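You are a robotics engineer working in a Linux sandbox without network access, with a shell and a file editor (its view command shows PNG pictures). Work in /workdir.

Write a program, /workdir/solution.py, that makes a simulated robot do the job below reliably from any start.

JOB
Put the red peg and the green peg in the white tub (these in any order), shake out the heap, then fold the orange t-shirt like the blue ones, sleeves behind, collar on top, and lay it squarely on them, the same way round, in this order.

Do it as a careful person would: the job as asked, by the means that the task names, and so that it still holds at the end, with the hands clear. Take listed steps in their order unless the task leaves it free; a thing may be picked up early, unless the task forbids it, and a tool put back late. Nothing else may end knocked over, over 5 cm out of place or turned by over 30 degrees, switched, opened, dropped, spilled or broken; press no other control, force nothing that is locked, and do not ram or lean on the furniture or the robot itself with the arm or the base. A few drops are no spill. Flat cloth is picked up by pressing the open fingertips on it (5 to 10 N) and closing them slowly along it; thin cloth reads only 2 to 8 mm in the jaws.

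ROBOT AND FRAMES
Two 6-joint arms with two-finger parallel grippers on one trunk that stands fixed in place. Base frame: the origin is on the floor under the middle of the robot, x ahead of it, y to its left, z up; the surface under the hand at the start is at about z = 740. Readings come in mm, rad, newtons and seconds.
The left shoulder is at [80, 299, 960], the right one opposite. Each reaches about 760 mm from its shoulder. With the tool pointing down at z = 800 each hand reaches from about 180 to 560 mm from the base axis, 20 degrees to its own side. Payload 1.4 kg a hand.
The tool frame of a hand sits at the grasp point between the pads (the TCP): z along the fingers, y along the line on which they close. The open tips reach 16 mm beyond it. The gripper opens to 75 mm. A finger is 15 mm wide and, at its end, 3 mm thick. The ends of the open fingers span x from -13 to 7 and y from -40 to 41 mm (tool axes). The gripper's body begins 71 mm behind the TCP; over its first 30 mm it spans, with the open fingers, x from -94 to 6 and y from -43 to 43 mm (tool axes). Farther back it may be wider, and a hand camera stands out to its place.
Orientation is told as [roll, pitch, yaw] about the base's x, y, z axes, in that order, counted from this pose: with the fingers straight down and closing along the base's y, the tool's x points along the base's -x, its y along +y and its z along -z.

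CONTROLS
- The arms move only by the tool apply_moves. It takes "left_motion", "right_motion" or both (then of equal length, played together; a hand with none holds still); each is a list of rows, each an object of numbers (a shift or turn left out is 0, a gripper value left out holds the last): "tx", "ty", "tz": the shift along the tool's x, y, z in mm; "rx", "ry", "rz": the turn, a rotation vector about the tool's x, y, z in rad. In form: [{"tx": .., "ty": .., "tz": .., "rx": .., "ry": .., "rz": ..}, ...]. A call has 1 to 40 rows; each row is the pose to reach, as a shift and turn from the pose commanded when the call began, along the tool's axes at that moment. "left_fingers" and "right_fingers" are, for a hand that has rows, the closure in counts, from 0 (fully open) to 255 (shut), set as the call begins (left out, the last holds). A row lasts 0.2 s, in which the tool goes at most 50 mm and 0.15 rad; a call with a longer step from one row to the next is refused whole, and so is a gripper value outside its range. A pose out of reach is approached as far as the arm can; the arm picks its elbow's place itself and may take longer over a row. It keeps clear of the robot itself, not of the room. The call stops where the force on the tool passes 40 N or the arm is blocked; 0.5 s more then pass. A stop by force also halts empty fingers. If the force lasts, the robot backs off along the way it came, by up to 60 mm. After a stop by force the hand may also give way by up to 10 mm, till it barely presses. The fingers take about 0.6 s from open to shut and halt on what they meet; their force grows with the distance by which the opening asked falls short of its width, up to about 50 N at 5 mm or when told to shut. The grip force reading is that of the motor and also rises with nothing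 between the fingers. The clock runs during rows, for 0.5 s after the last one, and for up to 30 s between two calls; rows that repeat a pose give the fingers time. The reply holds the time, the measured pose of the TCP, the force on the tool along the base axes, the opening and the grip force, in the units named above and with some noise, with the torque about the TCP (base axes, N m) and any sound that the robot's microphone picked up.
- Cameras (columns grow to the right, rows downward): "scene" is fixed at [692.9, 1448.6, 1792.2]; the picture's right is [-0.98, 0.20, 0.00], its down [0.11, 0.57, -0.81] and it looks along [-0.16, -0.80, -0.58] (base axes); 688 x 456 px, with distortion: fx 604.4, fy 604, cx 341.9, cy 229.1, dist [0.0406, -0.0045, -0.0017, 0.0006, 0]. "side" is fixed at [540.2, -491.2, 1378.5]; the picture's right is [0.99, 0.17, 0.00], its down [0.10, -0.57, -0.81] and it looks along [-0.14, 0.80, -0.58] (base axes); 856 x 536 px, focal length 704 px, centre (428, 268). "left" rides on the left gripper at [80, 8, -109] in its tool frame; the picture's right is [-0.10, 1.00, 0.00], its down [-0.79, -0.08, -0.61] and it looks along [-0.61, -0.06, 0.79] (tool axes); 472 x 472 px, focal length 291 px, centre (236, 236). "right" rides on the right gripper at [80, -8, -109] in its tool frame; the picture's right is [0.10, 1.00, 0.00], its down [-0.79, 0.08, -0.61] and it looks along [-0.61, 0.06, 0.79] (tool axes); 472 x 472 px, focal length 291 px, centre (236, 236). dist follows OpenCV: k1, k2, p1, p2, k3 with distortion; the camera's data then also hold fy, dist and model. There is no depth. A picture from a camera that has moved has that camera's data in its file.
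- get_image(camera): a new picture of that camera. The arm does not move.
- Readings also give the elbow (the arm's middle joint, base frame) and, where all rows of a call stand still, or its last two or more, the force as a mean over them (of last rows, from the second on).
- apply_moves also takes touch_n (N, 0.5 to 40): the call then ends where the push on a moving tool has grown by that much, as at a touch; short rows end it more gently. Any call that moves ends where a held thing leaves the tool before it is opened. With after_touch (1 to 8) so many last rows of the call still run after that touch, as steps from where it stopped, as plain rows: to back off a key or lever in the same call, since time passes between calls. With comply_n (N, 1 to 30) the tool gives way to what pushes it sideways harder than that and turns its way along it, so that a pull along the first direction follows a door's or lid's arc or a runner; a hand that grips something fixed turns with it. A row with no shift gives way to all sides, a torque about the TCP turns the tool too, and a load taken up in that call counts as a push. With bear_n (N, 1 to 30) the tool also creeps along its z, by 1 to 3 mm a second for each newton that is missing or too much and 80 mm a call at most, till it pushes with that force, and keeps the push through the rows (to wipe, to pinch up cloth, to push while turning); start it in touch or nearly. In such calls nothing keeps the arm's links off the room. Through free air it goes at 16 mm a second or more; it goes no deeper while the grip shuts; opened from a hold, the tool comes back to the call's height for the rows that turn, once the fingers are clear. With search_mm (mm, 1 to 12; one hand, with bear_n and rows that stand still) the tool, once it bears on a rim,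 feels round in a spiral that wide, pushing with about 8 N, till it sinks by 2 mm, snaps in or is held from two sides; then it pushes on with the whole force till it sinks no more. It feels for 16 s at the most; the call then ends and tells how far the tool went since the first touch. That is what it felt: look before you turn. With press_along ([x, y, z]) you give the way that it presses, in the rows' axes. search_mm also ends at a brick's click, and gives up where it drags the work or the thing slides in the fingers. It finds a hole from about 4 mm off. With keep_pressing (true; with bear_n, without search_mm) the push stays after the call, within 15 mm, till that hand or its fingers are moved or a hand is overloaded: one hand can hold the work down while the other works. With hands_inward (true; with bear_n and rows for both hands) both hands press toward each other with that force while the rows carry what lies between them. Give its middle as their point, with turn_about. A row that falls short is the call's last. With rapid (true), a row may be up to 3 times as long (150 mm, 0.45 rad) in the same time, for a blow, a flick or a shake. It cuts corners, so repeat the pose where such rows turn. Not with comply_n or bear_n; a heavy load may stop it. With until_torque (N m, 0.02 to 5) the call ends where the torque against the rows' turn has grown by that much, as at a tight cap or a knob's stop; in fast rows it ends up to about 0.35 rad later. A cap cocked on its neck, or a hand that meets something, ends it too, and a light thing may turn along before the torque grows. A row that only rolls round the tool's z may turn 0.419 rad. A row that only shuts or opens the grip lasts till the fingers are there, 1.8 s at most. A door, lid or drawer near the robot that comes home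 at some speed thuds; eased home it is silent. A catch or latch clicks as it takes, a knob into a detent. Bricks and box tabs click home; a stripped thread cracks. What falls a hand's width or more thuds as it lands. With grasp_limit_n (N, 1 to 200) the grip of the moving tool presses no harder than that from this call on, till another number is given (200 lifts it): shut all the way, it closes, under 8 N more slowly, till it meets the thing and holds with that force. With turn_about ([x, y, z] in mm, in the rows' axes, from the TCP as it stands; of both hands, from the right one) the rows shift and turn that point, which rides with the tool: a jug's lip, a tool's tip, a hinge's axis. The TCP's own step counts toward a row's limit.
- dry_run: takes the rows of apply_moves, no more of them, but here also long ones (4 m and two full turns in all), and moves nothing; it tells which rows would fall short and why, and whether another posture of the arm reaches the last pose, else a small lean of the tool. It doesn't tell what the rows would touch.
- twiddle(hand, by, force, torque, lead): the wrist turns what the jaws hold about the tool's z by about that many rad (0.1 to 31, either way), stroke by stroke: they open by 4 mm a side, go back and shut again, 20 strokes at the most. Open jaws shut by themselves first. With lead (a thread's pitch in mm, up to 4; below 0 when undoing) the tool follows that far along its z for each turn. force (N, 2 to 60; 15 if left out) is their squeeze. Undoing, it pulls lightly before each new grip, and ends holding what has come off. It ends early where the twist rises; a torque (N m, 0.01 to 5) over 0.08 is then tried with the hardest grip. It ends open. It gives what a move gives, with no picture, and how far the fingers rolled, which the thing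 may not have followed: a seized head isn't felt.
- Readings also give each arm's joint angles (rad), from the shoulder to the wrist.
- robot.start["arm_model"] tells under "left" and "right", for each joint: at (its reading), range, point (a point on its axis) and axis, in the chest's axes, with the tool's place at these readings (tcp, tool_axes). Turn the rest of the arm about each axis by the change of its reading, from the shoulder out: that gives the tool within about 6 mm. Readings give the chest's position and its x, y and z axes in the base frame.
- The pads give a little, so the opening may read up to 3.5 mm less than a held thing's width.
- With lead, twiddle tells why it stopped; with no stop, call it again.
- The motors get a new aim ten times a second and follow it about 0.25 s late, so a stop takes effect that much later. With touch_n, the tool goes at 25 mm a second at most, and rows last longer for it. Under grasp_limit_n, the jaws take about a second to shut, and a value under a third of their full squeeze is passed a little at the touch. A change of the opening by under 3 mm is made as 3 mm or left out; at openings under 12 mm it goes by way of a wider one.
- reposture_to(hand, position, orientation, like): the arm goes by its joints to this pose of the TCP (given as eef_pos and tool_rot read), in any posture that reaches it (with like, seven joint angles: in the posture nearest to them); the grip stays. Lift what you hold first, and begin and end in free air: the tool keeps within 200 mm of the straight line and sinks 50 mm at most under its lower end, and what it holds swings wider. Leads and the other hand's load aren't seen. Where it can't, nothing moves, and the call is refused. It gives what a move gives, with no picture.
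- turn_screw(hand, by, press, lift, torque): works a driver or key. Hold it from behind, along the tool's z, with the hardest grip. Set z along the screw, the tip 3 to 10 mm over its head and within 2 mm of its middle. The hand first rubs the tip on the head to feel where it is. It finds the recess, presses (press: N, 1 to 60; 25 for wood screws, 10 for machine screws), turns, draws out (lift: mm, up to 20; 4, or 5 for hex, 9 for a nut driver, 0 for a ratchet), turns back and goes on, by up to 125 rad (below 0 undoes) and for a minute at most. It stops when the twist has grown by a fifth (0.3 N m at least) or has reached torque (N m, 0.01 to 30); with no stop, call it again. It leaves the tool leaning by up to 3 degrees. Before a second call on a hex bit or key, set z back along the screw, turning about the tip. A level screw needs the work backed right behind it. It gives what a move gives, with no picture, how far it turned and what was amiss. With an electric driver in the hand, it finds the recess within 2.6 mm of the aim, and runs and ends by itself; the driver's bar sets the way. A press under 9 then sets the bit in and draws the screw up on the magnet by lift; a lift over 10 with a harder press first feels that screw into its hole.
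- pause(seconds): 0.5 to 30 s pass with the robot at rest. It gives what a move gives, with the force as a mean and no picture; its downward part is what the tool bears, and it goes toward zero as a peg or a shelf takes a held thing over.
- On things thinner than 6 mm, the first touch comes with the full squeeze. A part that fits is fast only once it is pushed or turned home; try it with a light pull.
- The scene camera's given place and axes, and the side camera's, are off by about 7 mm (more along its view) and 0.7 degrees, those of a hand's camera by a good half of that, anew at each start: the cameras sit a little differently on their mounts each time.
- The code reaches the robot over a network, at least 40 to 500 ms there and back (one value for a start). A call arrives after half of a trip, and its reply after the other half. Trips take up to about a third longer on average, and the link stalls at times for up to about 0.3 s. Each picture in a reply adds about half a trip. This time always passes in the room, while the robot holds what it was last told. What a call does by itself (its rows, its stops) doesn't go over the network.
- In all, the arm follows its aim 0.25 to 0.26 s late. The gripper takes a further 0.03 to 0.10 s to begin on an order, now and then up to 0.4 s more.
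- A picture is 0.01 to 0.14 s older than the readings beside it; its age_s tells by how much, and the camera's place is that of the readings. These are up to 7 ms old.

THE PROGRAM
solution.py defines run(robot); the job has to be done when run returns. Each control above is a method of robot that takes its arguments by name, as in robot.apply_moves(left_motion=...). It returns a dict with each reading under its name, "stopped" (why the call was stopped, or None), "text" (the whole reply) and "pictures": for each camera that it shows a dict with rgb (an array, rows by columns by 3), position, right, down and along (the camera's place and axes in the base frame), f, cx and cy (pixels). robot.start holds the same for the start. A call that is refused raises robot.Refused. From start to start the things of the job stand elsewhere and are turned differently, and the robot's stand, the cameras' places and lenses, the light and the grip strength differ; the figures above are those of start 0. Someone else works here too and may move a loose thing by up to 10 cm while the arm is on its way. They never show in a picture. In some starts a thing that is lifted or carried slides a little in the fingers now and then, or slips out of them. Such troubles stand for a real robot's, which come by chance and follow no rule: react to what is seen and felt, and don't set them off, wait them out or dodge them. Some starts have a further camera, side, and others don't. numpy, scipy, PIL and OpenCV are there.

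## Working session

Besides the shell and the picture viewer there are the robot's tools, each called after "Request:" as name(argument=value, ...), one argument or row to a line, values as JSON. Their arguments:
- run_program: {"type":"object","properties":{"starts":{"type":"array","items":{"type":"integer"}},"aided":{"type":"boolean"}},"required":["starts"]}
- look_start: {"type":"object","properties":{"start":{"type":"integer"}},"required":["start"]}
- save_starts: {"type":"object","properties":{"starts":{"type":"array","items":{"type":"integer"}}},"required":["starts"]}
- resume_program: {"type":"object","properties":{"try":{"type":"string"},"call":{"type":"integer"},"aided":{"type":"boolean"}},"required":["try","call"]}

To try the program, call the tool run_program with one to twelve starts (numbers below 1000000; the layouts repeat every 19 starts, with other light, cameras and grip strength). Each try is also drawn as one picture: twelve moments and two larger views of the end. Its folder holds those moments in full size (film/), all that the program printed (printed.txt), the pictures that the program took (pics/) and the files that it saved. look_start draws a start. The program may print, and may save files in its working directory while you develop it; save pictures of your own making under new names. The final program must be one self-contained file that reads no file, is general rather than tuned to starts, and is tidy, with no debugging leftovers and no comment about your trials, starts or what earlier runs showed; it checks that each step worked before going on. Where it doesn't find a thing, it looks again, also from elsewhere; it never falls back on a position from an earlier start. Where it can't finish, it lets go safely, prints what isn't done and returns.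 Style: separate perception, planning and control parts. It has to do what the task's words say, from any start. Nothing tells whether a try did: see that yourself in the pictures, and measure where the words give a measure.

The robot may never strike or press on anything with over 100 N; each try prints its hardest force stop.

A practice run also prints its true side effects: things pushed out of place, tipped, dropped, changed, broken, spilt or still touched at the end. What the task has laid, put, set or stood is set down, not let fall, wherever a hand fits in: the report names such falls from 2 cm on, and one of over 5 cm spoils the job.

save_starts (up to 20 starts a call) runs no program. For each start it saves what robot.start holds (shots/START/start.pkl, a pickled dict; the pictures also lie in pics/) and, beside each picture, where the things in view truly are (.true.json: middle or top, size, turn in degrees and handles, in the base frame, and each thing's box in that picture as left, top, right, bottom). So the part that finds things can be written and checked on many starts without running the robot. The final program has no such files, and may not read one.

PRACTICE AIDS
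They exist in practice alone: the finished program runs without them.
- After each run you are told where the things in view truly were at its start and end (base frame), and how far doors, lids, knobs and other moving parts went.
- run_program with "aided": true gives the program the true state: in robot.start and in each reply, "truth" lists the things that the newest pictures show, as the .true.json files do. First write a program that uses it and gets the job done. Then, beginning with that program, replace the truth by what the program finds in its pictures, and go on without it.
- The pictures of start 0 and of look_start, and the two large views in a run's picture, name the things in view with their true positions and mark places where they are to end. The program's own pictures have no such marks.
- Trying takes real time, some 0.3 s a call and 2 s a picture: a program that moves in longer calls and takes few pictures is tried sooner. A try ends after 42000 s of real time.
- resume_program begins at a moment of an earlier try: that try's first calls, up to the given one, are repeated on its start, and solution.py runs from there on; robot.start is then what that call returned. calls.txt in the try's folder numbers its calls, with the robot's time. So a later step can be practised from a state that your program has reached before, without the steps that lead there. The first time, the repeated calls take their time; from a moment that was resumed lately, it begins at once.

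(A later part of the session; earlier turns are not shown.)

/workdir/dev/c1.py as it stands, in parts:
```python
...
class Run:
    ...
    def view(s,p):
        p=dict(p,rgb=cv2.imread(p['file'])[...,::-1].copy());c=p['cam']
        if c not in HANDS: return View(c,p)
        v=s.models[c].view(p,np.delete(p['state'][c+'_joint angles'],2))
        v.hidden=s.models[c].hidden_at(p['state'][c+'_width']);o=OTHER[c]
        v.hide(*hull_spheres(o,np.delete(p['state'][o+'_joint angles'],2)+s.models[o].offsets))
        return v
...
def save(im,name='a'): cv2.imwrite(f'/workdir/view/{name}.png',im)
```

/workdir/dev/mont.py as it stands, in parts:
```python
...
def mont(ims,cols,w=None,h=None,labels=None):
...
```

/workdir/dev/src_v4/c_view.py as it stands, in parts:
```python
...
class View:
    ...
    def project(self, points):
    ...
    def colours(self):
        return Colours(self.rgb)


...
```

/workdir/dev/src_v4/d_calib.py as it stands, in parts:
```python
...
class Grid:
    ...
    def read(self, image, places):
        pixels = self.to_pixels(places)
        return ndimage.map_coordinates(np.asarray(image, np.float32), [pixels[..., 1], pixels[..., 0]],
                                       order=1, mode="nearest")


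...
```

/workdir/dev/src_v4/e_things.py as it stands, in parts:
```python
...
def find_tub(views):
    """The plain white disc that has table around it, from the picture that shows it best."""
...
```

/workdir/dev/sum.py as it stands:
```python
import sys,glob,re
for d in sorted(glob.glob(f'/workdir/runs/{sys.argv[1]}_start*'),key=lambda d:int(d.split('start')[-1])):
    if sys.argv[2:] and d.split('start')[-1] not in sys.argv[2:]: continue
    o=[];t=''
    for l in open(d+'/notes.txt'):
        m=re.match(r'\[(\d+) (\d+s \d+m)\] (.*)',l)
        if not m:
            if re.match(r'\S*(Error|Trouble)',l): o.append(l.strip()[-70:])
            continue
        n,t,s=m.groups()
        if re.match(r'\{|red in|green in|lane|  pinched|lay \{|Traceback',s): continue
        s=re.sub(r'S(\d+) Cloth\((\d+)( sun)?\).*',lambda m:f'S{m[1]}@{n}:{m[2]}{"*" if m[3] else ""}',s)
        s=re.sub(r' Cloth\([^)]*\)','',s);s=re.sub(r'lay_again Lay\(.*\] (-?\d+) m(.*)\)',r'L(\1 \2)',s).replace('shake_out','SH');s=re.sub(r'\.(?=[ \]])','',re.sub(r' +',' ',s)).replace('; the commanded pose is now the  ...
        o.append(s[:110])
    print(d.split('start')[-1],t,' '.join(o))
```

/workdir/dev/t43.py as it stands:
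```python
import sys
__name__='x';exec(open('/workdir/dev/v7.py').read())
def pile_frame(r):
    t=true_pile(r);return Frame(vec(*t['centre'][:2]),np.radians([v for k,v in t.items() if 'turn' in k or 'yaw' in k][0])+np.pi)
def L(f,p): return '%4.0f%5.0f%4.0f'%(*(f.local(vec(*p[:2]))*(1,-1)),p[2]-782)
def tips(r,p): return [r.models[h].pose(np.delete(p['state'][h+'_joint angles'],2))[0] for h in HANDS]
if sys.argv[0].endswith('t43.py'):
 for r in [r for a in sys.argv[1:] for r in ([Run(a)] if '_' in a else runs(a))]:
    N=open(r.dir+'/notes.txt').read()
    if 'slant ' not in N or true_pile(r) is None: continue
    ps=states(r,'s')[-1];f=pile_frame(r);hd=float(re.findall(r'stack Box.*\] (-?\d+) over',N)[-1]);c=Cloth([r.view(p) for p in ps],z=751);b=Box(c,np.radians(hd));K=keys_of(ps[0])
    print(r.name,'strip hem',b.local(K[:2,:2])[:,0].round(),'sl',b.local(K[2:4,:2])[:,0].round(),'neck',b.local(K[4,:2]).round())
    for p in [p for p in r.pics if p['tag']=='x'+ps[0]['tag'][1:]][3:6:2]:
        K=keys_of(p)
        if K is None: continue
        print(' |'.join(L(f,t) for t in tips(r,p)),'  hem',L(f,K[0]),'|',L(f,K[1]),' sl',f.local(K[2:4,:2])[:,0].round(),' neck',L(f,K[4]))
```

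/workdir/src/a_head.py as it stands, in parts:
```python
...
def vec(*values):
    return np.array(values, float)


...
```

```bash
cd /workdir; python3 dev/sum.py 032 2>&1 | cut -c1-900
```

```text
48 248s 39m Box([ 471 -379] [189 231] -5) S1@57:276 SH S2@69:1032 L(-90 0.08) S3@77:1232* L(8 0.08) S4@85:1310 L(-6 0.09) S5@93:1285* tuck_sides Frame([ 391 -233] -5) Box([ 471 -379] [189 230] -5) S6@103:703* stack Box([474 37] [168 432] -40 over 10 fill 0.97) slant 0 swing 99.99999999994542 half 58 l 0/30/-0 29/65/39 44/97/49 0/37/40 r 0/-22/-0 -29/-35/39 -29/-42/39 - END e0.66 s0.47 o0.69 c0.88 f0.28 p0.00
49 185s 33m Box([ 492 -432] [187 229] 16) S1@55:305* SH S2@67:964 L(-96 0.11) S3@75:1346* tuck_sides Frame([409 172] -176) Box([ 492 -432] [187 229] 16) S4@85:693* stack Box([482 -38] [168 426] 38 over 15 fill 0.97) slant 16 swing 139.99999999991405 half 58 l 0/30/-0 11/63/18 11/93/18 -23/67/40 r 0/-15/0 -20/-37/29 -20/-14/2 END e0.86 s0.34 o0.40 c0.75 f0.28 p0.00
50 195s 32m Box([ 482 -401] [187 230] -6) S1@57:310* SH S2@69:835* L(-158 0.12) S3@77:1366* tuck_sides Frame([402 175] -176) Box([ 482 -401] [187 230] -6) S4@87:701* stack Box([482 -36] [172 431] 38 over 15 fill 0.94) slant 56 swing 145.0 half 60 l 0/30/-0 31/65/40 46/106/49 0/45/40 r 0/-23/-0 -31/-50/40 -31/-50/40 0/-8/40 END e0.74 s0.91 o0.83 c0.75 f0.85 p0.00
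51 288s 54m Box([ 482 -403] [186 229] 18) S1@55:266* SH REFUSED apply_moves row 10 steps farther than a row can; nothing moved TROUBLE lay a move was refused: row 10 steps farther than a row can; nothing moved 1.7 2.1 put_down S2@70:286* SH REFUSED apply_moves row 9 steps farther than a row can; nothing moved TROUBLE lay a move was refused: row 9 steps farther than a row can; nothing moved 2.3 2.1 put_down S3@85:290* SH left oor: row 11 (row 11: joint 4 at its end (1 is at the shoulder); short by 10.0 mm and 0.052 rad) TROUBLE lay a hand did not get to its place 3.6 1.9 put_down S4@102:322* SH REFUSED apply_moves row 10 steps farther than a row can; nothing moved TROUBLE lay a move was refused: row 10 steps farther than a row can; nothing moved 2.9 2.5 put_down S5@117:332 SH REFUSED apply_moves row 9 steps farther than a row can; nothing moved TROUBLE lay a move was refused: row 9 steps 
52 239s 38m Box([ 475 -344] [188 228] 0) S1@56:290* SH S2@68:954* L(-86 0.12) S3@77:1295 L(-9 0.09) S4@85:1327* tuck_sides Frame([ 395 -205] -3) Box([ 475 -345] [188 228] 0) S5@95:659* stack Box([491 29] [161 441] -36 over 13 fill 0.93) slant 0 swing 60.0 half 54 l 0/30/-0 27/71/36 40/95/47 0/38/40 r 0/-30/0 -27/-33/36 -27/-41/36 0/-15/26 END e0.45 s0.15 o0.38 c0.78 f0.46 p0.00
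53 235s 40m Box([ 458 -326] [193 231] -17) S1@55:273 SH S2@67:709* L(-128 0.45) S3@75:1272 L(90 0.10) S4@83:1098* L(-96 0.13) S5@91:1420* tuck_sides Frame([432 267] 179) Box([ 459 -326] [193 231] -17) S6@101:678* stack Box([464 -35] [165 421] 33 over 6 fill 0.98) slant 0 swing 60.0 half 56 l 0/30/-0 47/77/50 68/109/57 0/38/40 r 6/-15/-0 -47/-54/50 -47/-54/50 0/-7/26 END e0.35 s0.49 o0.33 c0.67 f0.39 p0.00
54 233s 42m Box([ 465 -371] [187 230] -6) S1@55:304* SH S2@67:526 L(8 0.31) S3@75:810 L(-92 0.10) S4@83:1333* L(177 0.11) S5@91:1367 L(178 0.11) S6@99:1359* tuck_sides Frame([410 198] -179) Box([ 465 -371] [188 229] -6) S7@109:678* stack Box([477 -36] [165 423] 39 over 15 fill 0.97) slant 0 swing 83.99999999995431 half 57 l 0/22/-0 31/65/40 46/98/49 0/38/40 r 0/-23/-0 -31/-50/40 -31/-50/40 0 END e0.41 s0.47 o0.29 c0.48 f0.53 p0.00
55 254s 44m Box([ 456 -375] [189 231] 0) S1@56:300* SH S2@68:990 L(-98 0.10) left oor: row 13 (row 13: the arm can't take that pose from this posture; short by 10.0 mm and 0.052 rad) TROUBLE lay a hand did not get to its place 2.0 2.2 put_down S3@81:364 SH S4@93:865 L(-26 0.11) S5@101:1429* tuck_sides Frame([ 480 -186] 4) Box([ 456 -374] [188 230] 0) S6@111:672* stack Box([480 41] [166 426] -38 over 8 fill 0.95) slant 0 swing 60.0 half 57 l 6/37/0 25/69/34 25/92/34 0/45/26 r 0/-23/-0 -25/-32/34 -25/-39/34 0/0/26 END e0.46 s0.81 o0.93 c0.83 f0.65 p0.00
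56 215s 34m Box([ 459 -356] [192 230] -21) S1@55:311* SH S2@67:875 L(-158 0.10) S3@75:1398* tuck_sides Frame([457 205] 175) Box([ 460 -356] [192 230] -21) S4@85:703* stack Box([487 -39] [169 429] 31 over 12 fill 0.97) slant 0 swing 91.99999999995228 half 58 l 0/30/-0 54/82/53 54/97/53 0/38/40 r 0/-23/0 -54/-75/53 -54/-67/53 0/ END e0.25 s0.38 o0.48 c0.85 f1.10 p0.00 put_down
57 196s 34m Box([ 511 -384] [188 230] 27) S1@57:304* SH S2@69:836 L(-150 0.09) S3@77:1355* tuck_sides Frame([381 212] -173) Box([ 511 -384] [189 230] 27) S4@87:689* stack Box([471 -39] [170 422] 39 over 9 fill 0.96) slant 8 swing 0.0 half 59 l 0/22/0 18/103/27 18/96/27 -23/68/40 r 0/-22/0 -29/-11/38 -36/-23/33 0/0/26 END e0.70 s1.11 o0.55 c0.92 f0.27 p0.00 put_down
58 199s 35m Box([ 498 -395] [191 229] -24) S1@56:275 SH S2@68:820* L(54 0.13) S3@76:1250 L(2 0.11) S4@84:1392* tuck_sides Frame([ 419 -185] 0) Box([ 499 -396] [191 228] -23) S5@94:702* stack Box([476 35] [166 431] -38 over 5 fill 0.98) slant 0 swing 145.0 half 57 l 0/23/0 28/74/56 83/106/58 0/30/40 r 0/-22/-0 -58/-63/54 -39/-49/46 0/-15/40 END e1.04 s0.93 o0.62 c0.78 f0.60 p0.00 put_down
59 314s 7m TROUBLE advance the tub was not found 75.0 75.0 TROUBLE advance the tub was not found 42.0 75.0 TROUBLE advance the tub was not found 42.0 75.0 TROUBLE advance the tub was not found 42.0 75.0 TROUBLE advance the tub was not found 42.0 75.0 TROUBLE advance the tub was not found 42.0 75.0 TROUBLE advance the tub was not found 42.0 75.0 TROUBLE advance the tub was not found 42.0 75.0 TROUBLE advance the tub was not found 42.0 75.0 TROUBLE advance the tub was not found 42.0 75.0 put_down
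```

```bash
cd /workdir && cat dev/v7.py dev/c1.py dev/t51.py; python3 dev/v7.py 032 48 49 50 52 53
```

```text
import sys
_m7=__name__;__name__='x';exec(open('/workdir/dev/v4.py').read())
def crop(r,p,pt,mm):
    v=r.view(p);R=int(min(mm*v.focal[0]/np.linalg.norm(pt-v.position),220));u,w=np.clip(v.project(pt).astype(int),R,np.array(v.rgb.shape[1::-1])-R);return v.rgb[max(w-R,0):w+R,max(u-R,0):u+R,::-1]
def true_pile(r):
    for p in r.pics[::-1]:
        for t in p['truth'] or []:
            if 'blue' in t['name'] and t['centre'][2]>760: return t
def endpic(r,p,R=170):
    t=true_pile(r);m=t['centre'];g=Grid((m[0]-R,m[0]+R),(m[1]-R+15,m[1]+R+15),1,790);im=ortho(r,p,g,False)
    f=Frame(vec(*m[:2]),np.radians([v for k,v in t.items() if 'turn' in k or 'yaw' in k][0]));cv2.polylines(im,[g.to_pixels(f.place(np.array([(1,1),(1,-1),(-1,-1),(-1,1)])*(94.5,114.5))).astype(np.int32)],1,(0,255,0),1,cv2.LINE_AA)
    return im
def strippic(r,ps):
    c=Cloth([r.view(p) for p in ps]);m=(c.outline.max(0)+c.outline.min(0))/2;R=max(150,np.ptp(c.outline,axis=0).max()/2+15)
    return panel(r,ps,Grid((m[0]-R,m[0]+R),(m[1]-R,m[1]+R),R/165,750),False)[0]
if _m7=='__main__':
  ims=[];lab=[]
  for r in runs(sys.argv[1]):
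    if sys.argv[2:] and r.name[9:] not in sys.argv[2:] or 'slant ' not in open(r.dir+'/notes.txt').read(): continue
    ps=states(r,'s')[-1];row=[strippic(r,ps)]
    for p in [p for p in r.pics if p['tag']=='x'+ps[0]['tag'][1:]][2:5]:
        t=(vec(*p['state']['right_eef_pos'])+p['state']['left_eef_pos'])/2;t[2]=max(t[2]-110,780);row.append(crop(r,p,t+(t[2]<800)*vec(80,0,0),170))
    e=[p for p in r.pics if p['tag']=='end']
    if e: row.append(endpic(r,e[-1]))
    ims+=(row+[row[0]*0]*5)[:5];lab+=[r.name[9:]]+['']*4
  save(mont(ims,5,280,280,lab))
import glob,pickle,json,sys,os,time
for f in sorted(glob.glob('/workdir/src/*.py')): exec(compile(open(f).read(),f,'exec'))
sys.path.insert(0,'/workdir/dev');from mont import mont
np.set_printoptions(precision=2,suppress=True,linewidth=200,legacy='1.25')
class Run:
    def __init__(s,name):
        s.name=name;s.dir=f'/workdir/runs/{name}';s.log=[];s.kept={};s.pics=[];s.calls=[]
        f=open(s.dir+'/log2.pkl','rb')
        while True:
            try: s.log.append(pickle.load(f))
            except Exception: break
        files={c:sorted(glob.glob(f'{s.dir}/pics/*_{c}.png')) for c in ('left','right','scene','side')}
        s.models={h:ArmModel(h) for h in HANDS};state=None;tag=None
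        for name,kw,r,t,cpu in s.log:
            if name=='keep':
                s.kept.setdefault(kw['tag'],[]).append(r['obj']); tag=r['obj'] if kw['tag']=='tag' else tag
                if kw['tag']=='models':
                    for h in HANDS: s.models[h].__dict__.update(r['obj'][h])
                continue
            s.calls.append((name,kw,r,t,cpu))
            if 'left_eef_pos' in r: state=r
            for c,p in r.get('pictures',{}).items():
                s.pics.append(dict(p,cam=c,file=files[c].pop(0) if files[c] else None,state=state,truth=r.get('truth'),call=len(s.calls)-1,tag=tag))
    def view(s,p):
        p=dict(p,rgb=cv2.imread(p['file'])[...,::-1].copy());c=p['cam']
        if c not in HANDS: return View(c,p)
        v=s.models[c].view(p,np.delete(p['state'][c+'_joint angles'],2))
        v.hidden=s.models[c].hidden_at(p['state'][c+'_width']);o=OTHER[c]
        v.hide(*hull_spheres(o,np.delete(p['state'][o+'_joint angles'],2)+s.models[o].offsets))
        return v
def runs(prefix): return [Run(os.path.basename(d)) for d in sorted(glob.glob(f'/workdir/runs/{prefix}_start*'),key=lambda d:int(d.split('start')[-1].split('_')[0]))]
def save(im,name='a'): cv2.imwrite(f'/workdir/view/{name}.png',im)
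import sys
__name__='x';exec(open('/workdir/dev/t43.py').read())
def metrics(c,f):
    u,v=f.local(c.outline).T;U,V=f.local(c.places).T
    W=[(U[abs(V-k)<6].max(),U[abs(V-k)<6].min()) if (abs(V-k)<6).any() else (0,0) for k in (-60,10,85)]
    b=Box(c,f.collar_heading);_,(a1,a2),_=cv2.minAreaRect(c.outline.astype(np.float32))
    return 'u %4.0f %4.0f f %4.0f %4.0f | W %s | rect %.0fx%.0f fill %.2f | box %s %3.0f over %2.0f | sun %s'%(u.max(),u.min(),-v.min(),-v.max(),' '.join('%.0f/%.0f'%w for w in W),min(a1,a2),max(a1,a2),c.area/a1/a2,b.size.round().astype(int),np.degrees(wrap(b.angle-f.angle)),b.overhang,None if c.print_place is None else f.local(c.print_place).round().astype(int))
if sys.argv[0].endswith('t51.py'):
 for r in [r for a in sys.argv[1:] for r in runs(a)]:
    e=[p for p in r.pics if p['tag']=='end' and p['cam']=='right']
    if e: print(r.name[:3],r.name[9:],metrics(Cloth([r.view(e[-1])],z=795),pile_frame(r)))
```

View /workdir/view/a.png

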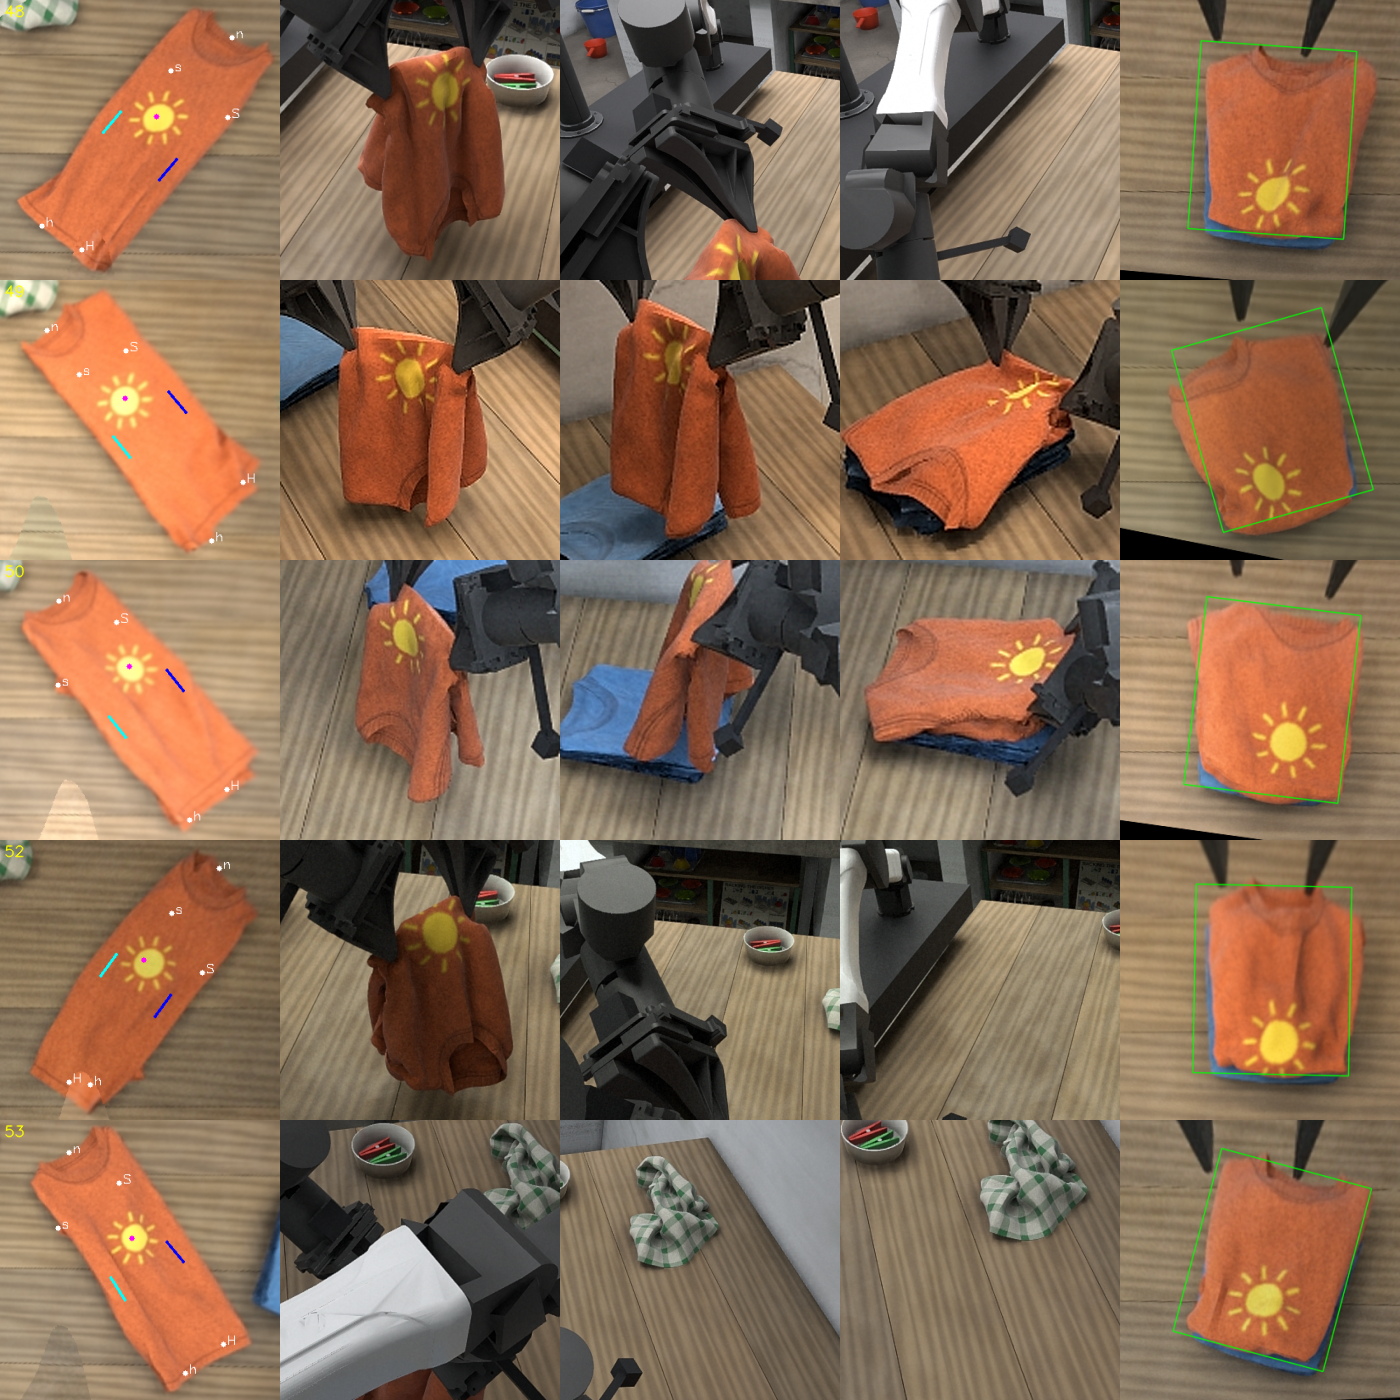

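```bash
cd /workdir && python3 dev/v7.py 032 54 55 56 57 58; python3 dev/t51.py 032; python3 dev/t43.py 032
```

```text
032 48 u   85 -118 f  108 -120 | W 85/-118 76/-101 68/-93 | rect 202x222 fill 0.81 | box [187 213]  -8 over 10 | sun [-5 67]
032 49 u  115  -83 f  103 -133 | W 111/-75 111/-80 92/-69 | rect 196x236 fill 0.82 | box [191 229]  -7 over  6 | sun [26 73]
032 50 u  111 -100 f  108 -126 | W 110/-99 89/-97 78/-95 | rect 211x235 fill 0.83 | box [197 227]   0 over 12 | sun [-25  49]
032 52 u   77 -109 f  115 -119 | W 75/-107 72/-104 67/-89 | rect 186x234 fill 0.82 | box [178 230]   3 over  6 | sun [-8 76]
032 53 u   85  -97 f  112 -118 | W 84/-96 79/-88 76/-82 | rect 183x229 fill 0.84 | box [177 224]   2 over  5 | sun [-4 53]
032 54 u   89  -88 f  111 -116 | W 87/-88 80/-86 85/-82 | rect 177x227 fill 0.88 | box [171 222]  -0 over  4 | sun [-2 49]
032 55 u  104 -104 f  104 -122 | W 104/-102 86/-98 70/-98 | rect 208x226 fill 0.81 | box [198 215]  -6 over 14 | sun [-15  68]
032 56 u   93 -111 f  121 -113 | W 93/-110 86/-97 81/-84 | rect 203x223 fill 0.83 | box [196 218] -10 over  7 | sun [-22  64]
032 57 u  105 -114 f  117 -120 | W 102/-76 79/-114 68/-100 | rect 200x249 fill 0.81 | box [190 239]  14 over  8 | sun [-32  50]
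032 58 u  106 -110 f   93 -125 | W 95/-100 103/-98 83/-88 | rect 215x216 fill 0.82 | box [199 212]  -6 over  9 | sun [11 59]
032_start48 strip hem [ 38. -35.] sl [ 39. -78.] neck [  -1. -208.]
 116  -18 244 |  -2  -22 246   hem   94  -19  53 |   31  -22  81  sl [80. 29.]  neck   51   11  41
 550 -206 419 | 171 -177 417   hem   28   76  10 |  -42   61   9  sl [ 10. -43.]  neck  -20  110   1
032_start49 strip hem [ 41. -59.] sl [ 38. -46.] neck [  33. -203.]
 179  -37 249 |  62  -35 245   hem  167  -41  45 |   67  -26  85  sl [114.  71.]  neck  148   -8  44
 651   -7 419 | 281 -119 425   hem   66   74   1 |  -41   53   7  sl [ 18. -31.]  neck   64   96   1
032_start50 strip hem [ 62. -16.] sl [ 93. -45.] neck [   7. -200.]
 151  -96 246 |  29  -96 247   hem  144  -96  66 |   33  -85  71  sl [126.  77.]  neck   75  -55  57
 556 -257 437 | 188 -203 429   hem   71   53  14 |  -40   68   5  sl [50. 16.]  neck  -22  111   1
032_start52 strip hem [-37.  -9.] sl [ 24. -73.] neck [   6. -217.]
  83   48 244 | -26   48 246   hem   29   38  55 |   42   28  70  sl [58.  8.]  neck   50  119  41
 526 -179 426 | 136 -177 426   hem   -6   80   3 |   -8   64  13  sl [ 10. -36.]  neck    4  120   3
032_start53 strip hem [ 40. -39.] sl [ 85. -41.] neck [   2. -210.]
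  78   42 247 | -39   33 239   hem   59   31  74 |   -4   49  72  sl [ 56. -25.]  neck   28   90  43
 445 -280 430 |  91 -189 431   hem   30   65   8 |  -32   73   9  sl [ 23. -46.]  neck   -3  119  -5
032_start54 strip hem [ 43. -54.] sl [ 87. -25.] neck [   3. -202.]
 103    7 249 |  -9    4 245   hem   73   -3  73 |   12    7  77  sl [64. 12.]  neck   60   51  51
 535 -217 424 | 158 -177 419   hem    8   71   9 |  -45   68   7  sl [  5. -41.]  neck    7  115   0
032_start55 strip hem [ 28. -45.] sl [ 38. -86.] neck [ -10. -206.]
  98   41 247 | -17   37 242   hem  123   44  40 |   -3   45  69  sl [54. 29.]  neck   25   64  38
 579 -147 407 | 174 -153 422   hem   87   92   6 |  -60   66  11  sl [ 9. -6.]  neck  -23  110   1
032_start56 strip hem [ 51. -10.] sl [ 97. -32.] neck [  -5. -206.]
  89  -24 246 | -26  -25 241   hem   93   -8  63 |    9  -11  41  sl [75. 21.]  neck   24   14  52
 450 -337 426 |  92 -203 429   hem   69   79   8 |  -38   94   5  sl [ 39. -18.]  neck  -22  111   1
032_start57 strip hem [ 69. -14.] sl [ 88. -41.] neck [  -7. -203.]
  64  138 240 | -50  137 248   hem   50  121  75 |  -58  127  60  sl [26.  1.]  neck    7  154  43
 606   78 434 | 257  -85 417   hem   53   50  13 |  -64   72   8  sl [ 8. -1.]  neck   -1  112   1
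032_start58 strip hem [  6. -32.] sl [ 46. -82.] neck [   3. -207.]
 117 -135 240 |   6 -135 248   hem   78 -145  51 |   28 -138  70  sl [62. 32.]  neck   43 -112  47
 474 -402 418 | 114 -257 424   hem   36   57   5 |  -18   41   5  sl [ 14. -10.]  neck    4   88   3
```

View /workdir/view/a.png

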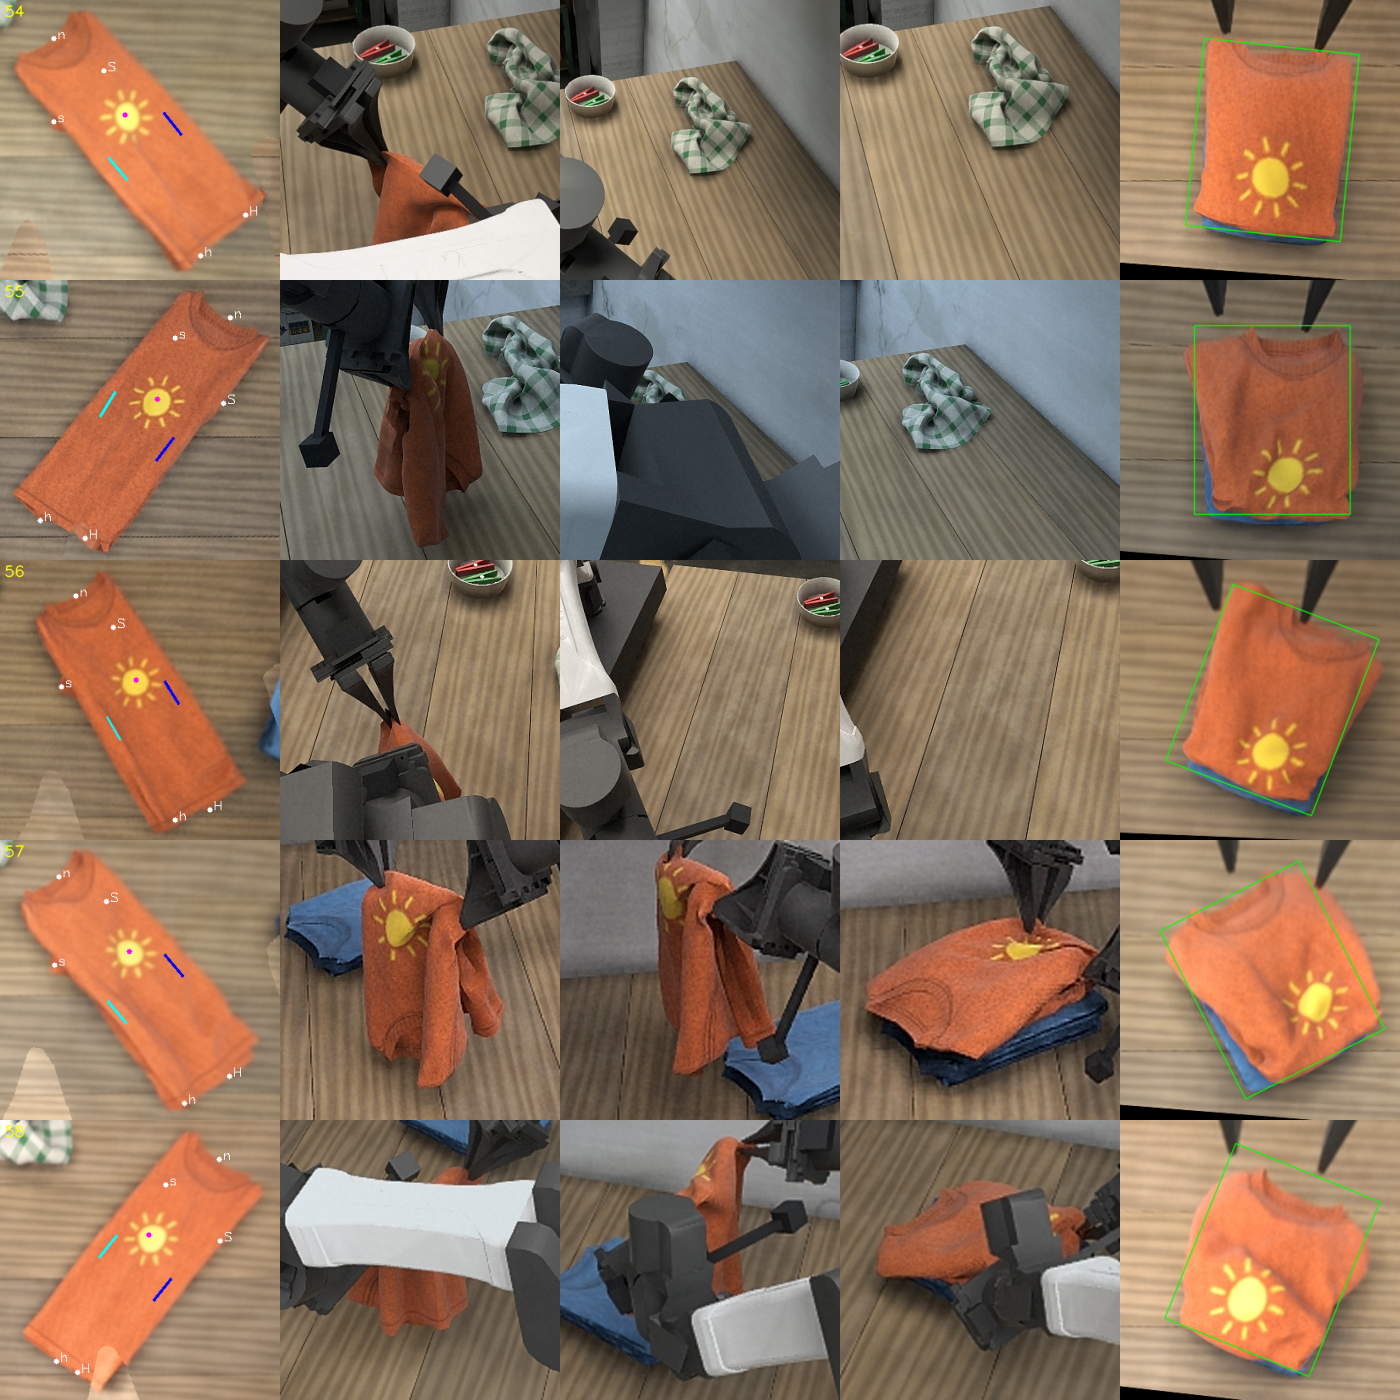

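```bash
cd /workdir && cat > dev/t52.py <<'E'
exec(open('/workdir/dev/c1.py').read())
r=Run('032_start59');ps=[p for p in r.pics if p['cam']=='left'];print(len(ps),[p['file'] is not None for p in ps].count(True))
ims=[];lab=[]
for p in ps[:16]:
    v=r.view(p);c=v.colours();u,w=v.project(vec(539,408,745)).astype(int)
    if 5<u<465 and 5<w<465:
        s=np.s_[w-4:w+5,u-4:u+5];print(p['call'],v.rgb[s].mean((0,1)),c.rg[s].mean(),c.gb[s].mean(),find_tub([v]), 'wood',np.median(c.rg[c.wood]),np.median(c.gb[c.wood]))
    ims.append(v.rgb[...,::-1]);lab.append(str(p['call']))
save(mont(ims[6:12],3,400,400,lab[6:12]))
E
python3 dev/t52.py
```

```text
118 118
0 [46.48 42.54 38.7 ] 0.08000579 0.08732495 None wood 0.09666157 0.13101482
4 [254.84 254.84 254.78] 2.7733084e-05 0.00019967115 None wood 0.09693885 0.13387656
10 [254.72 254.67 254.78] 0.00020725933 -0.00042171832 Spot(middle=array([390., -44.]), heading=0.0) wood 0.101305485 0.14579678
31 [254.84 254.88 254.91] -8.165101e-05 -0.00013888323 None wood 0.09914541 0.14351678
33 [254.85 254.8  254.83] 0.00019679246 -0.00010722949 None wood 0.1005764 0.14637733
35 [254.68 254.69 254.68] -5.997552e-05 4.1443623e-06 None wood 0.09993458 0.1449542
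37 [254.68 254.74 254.74] -0.00020670008 2.030973e-06 None wood 0.09775925 0.14214063
41 [254.86 254.8  254.81] 0.0002697721 -6.169449e-05 None wood 0.09802914 0.14060402
```

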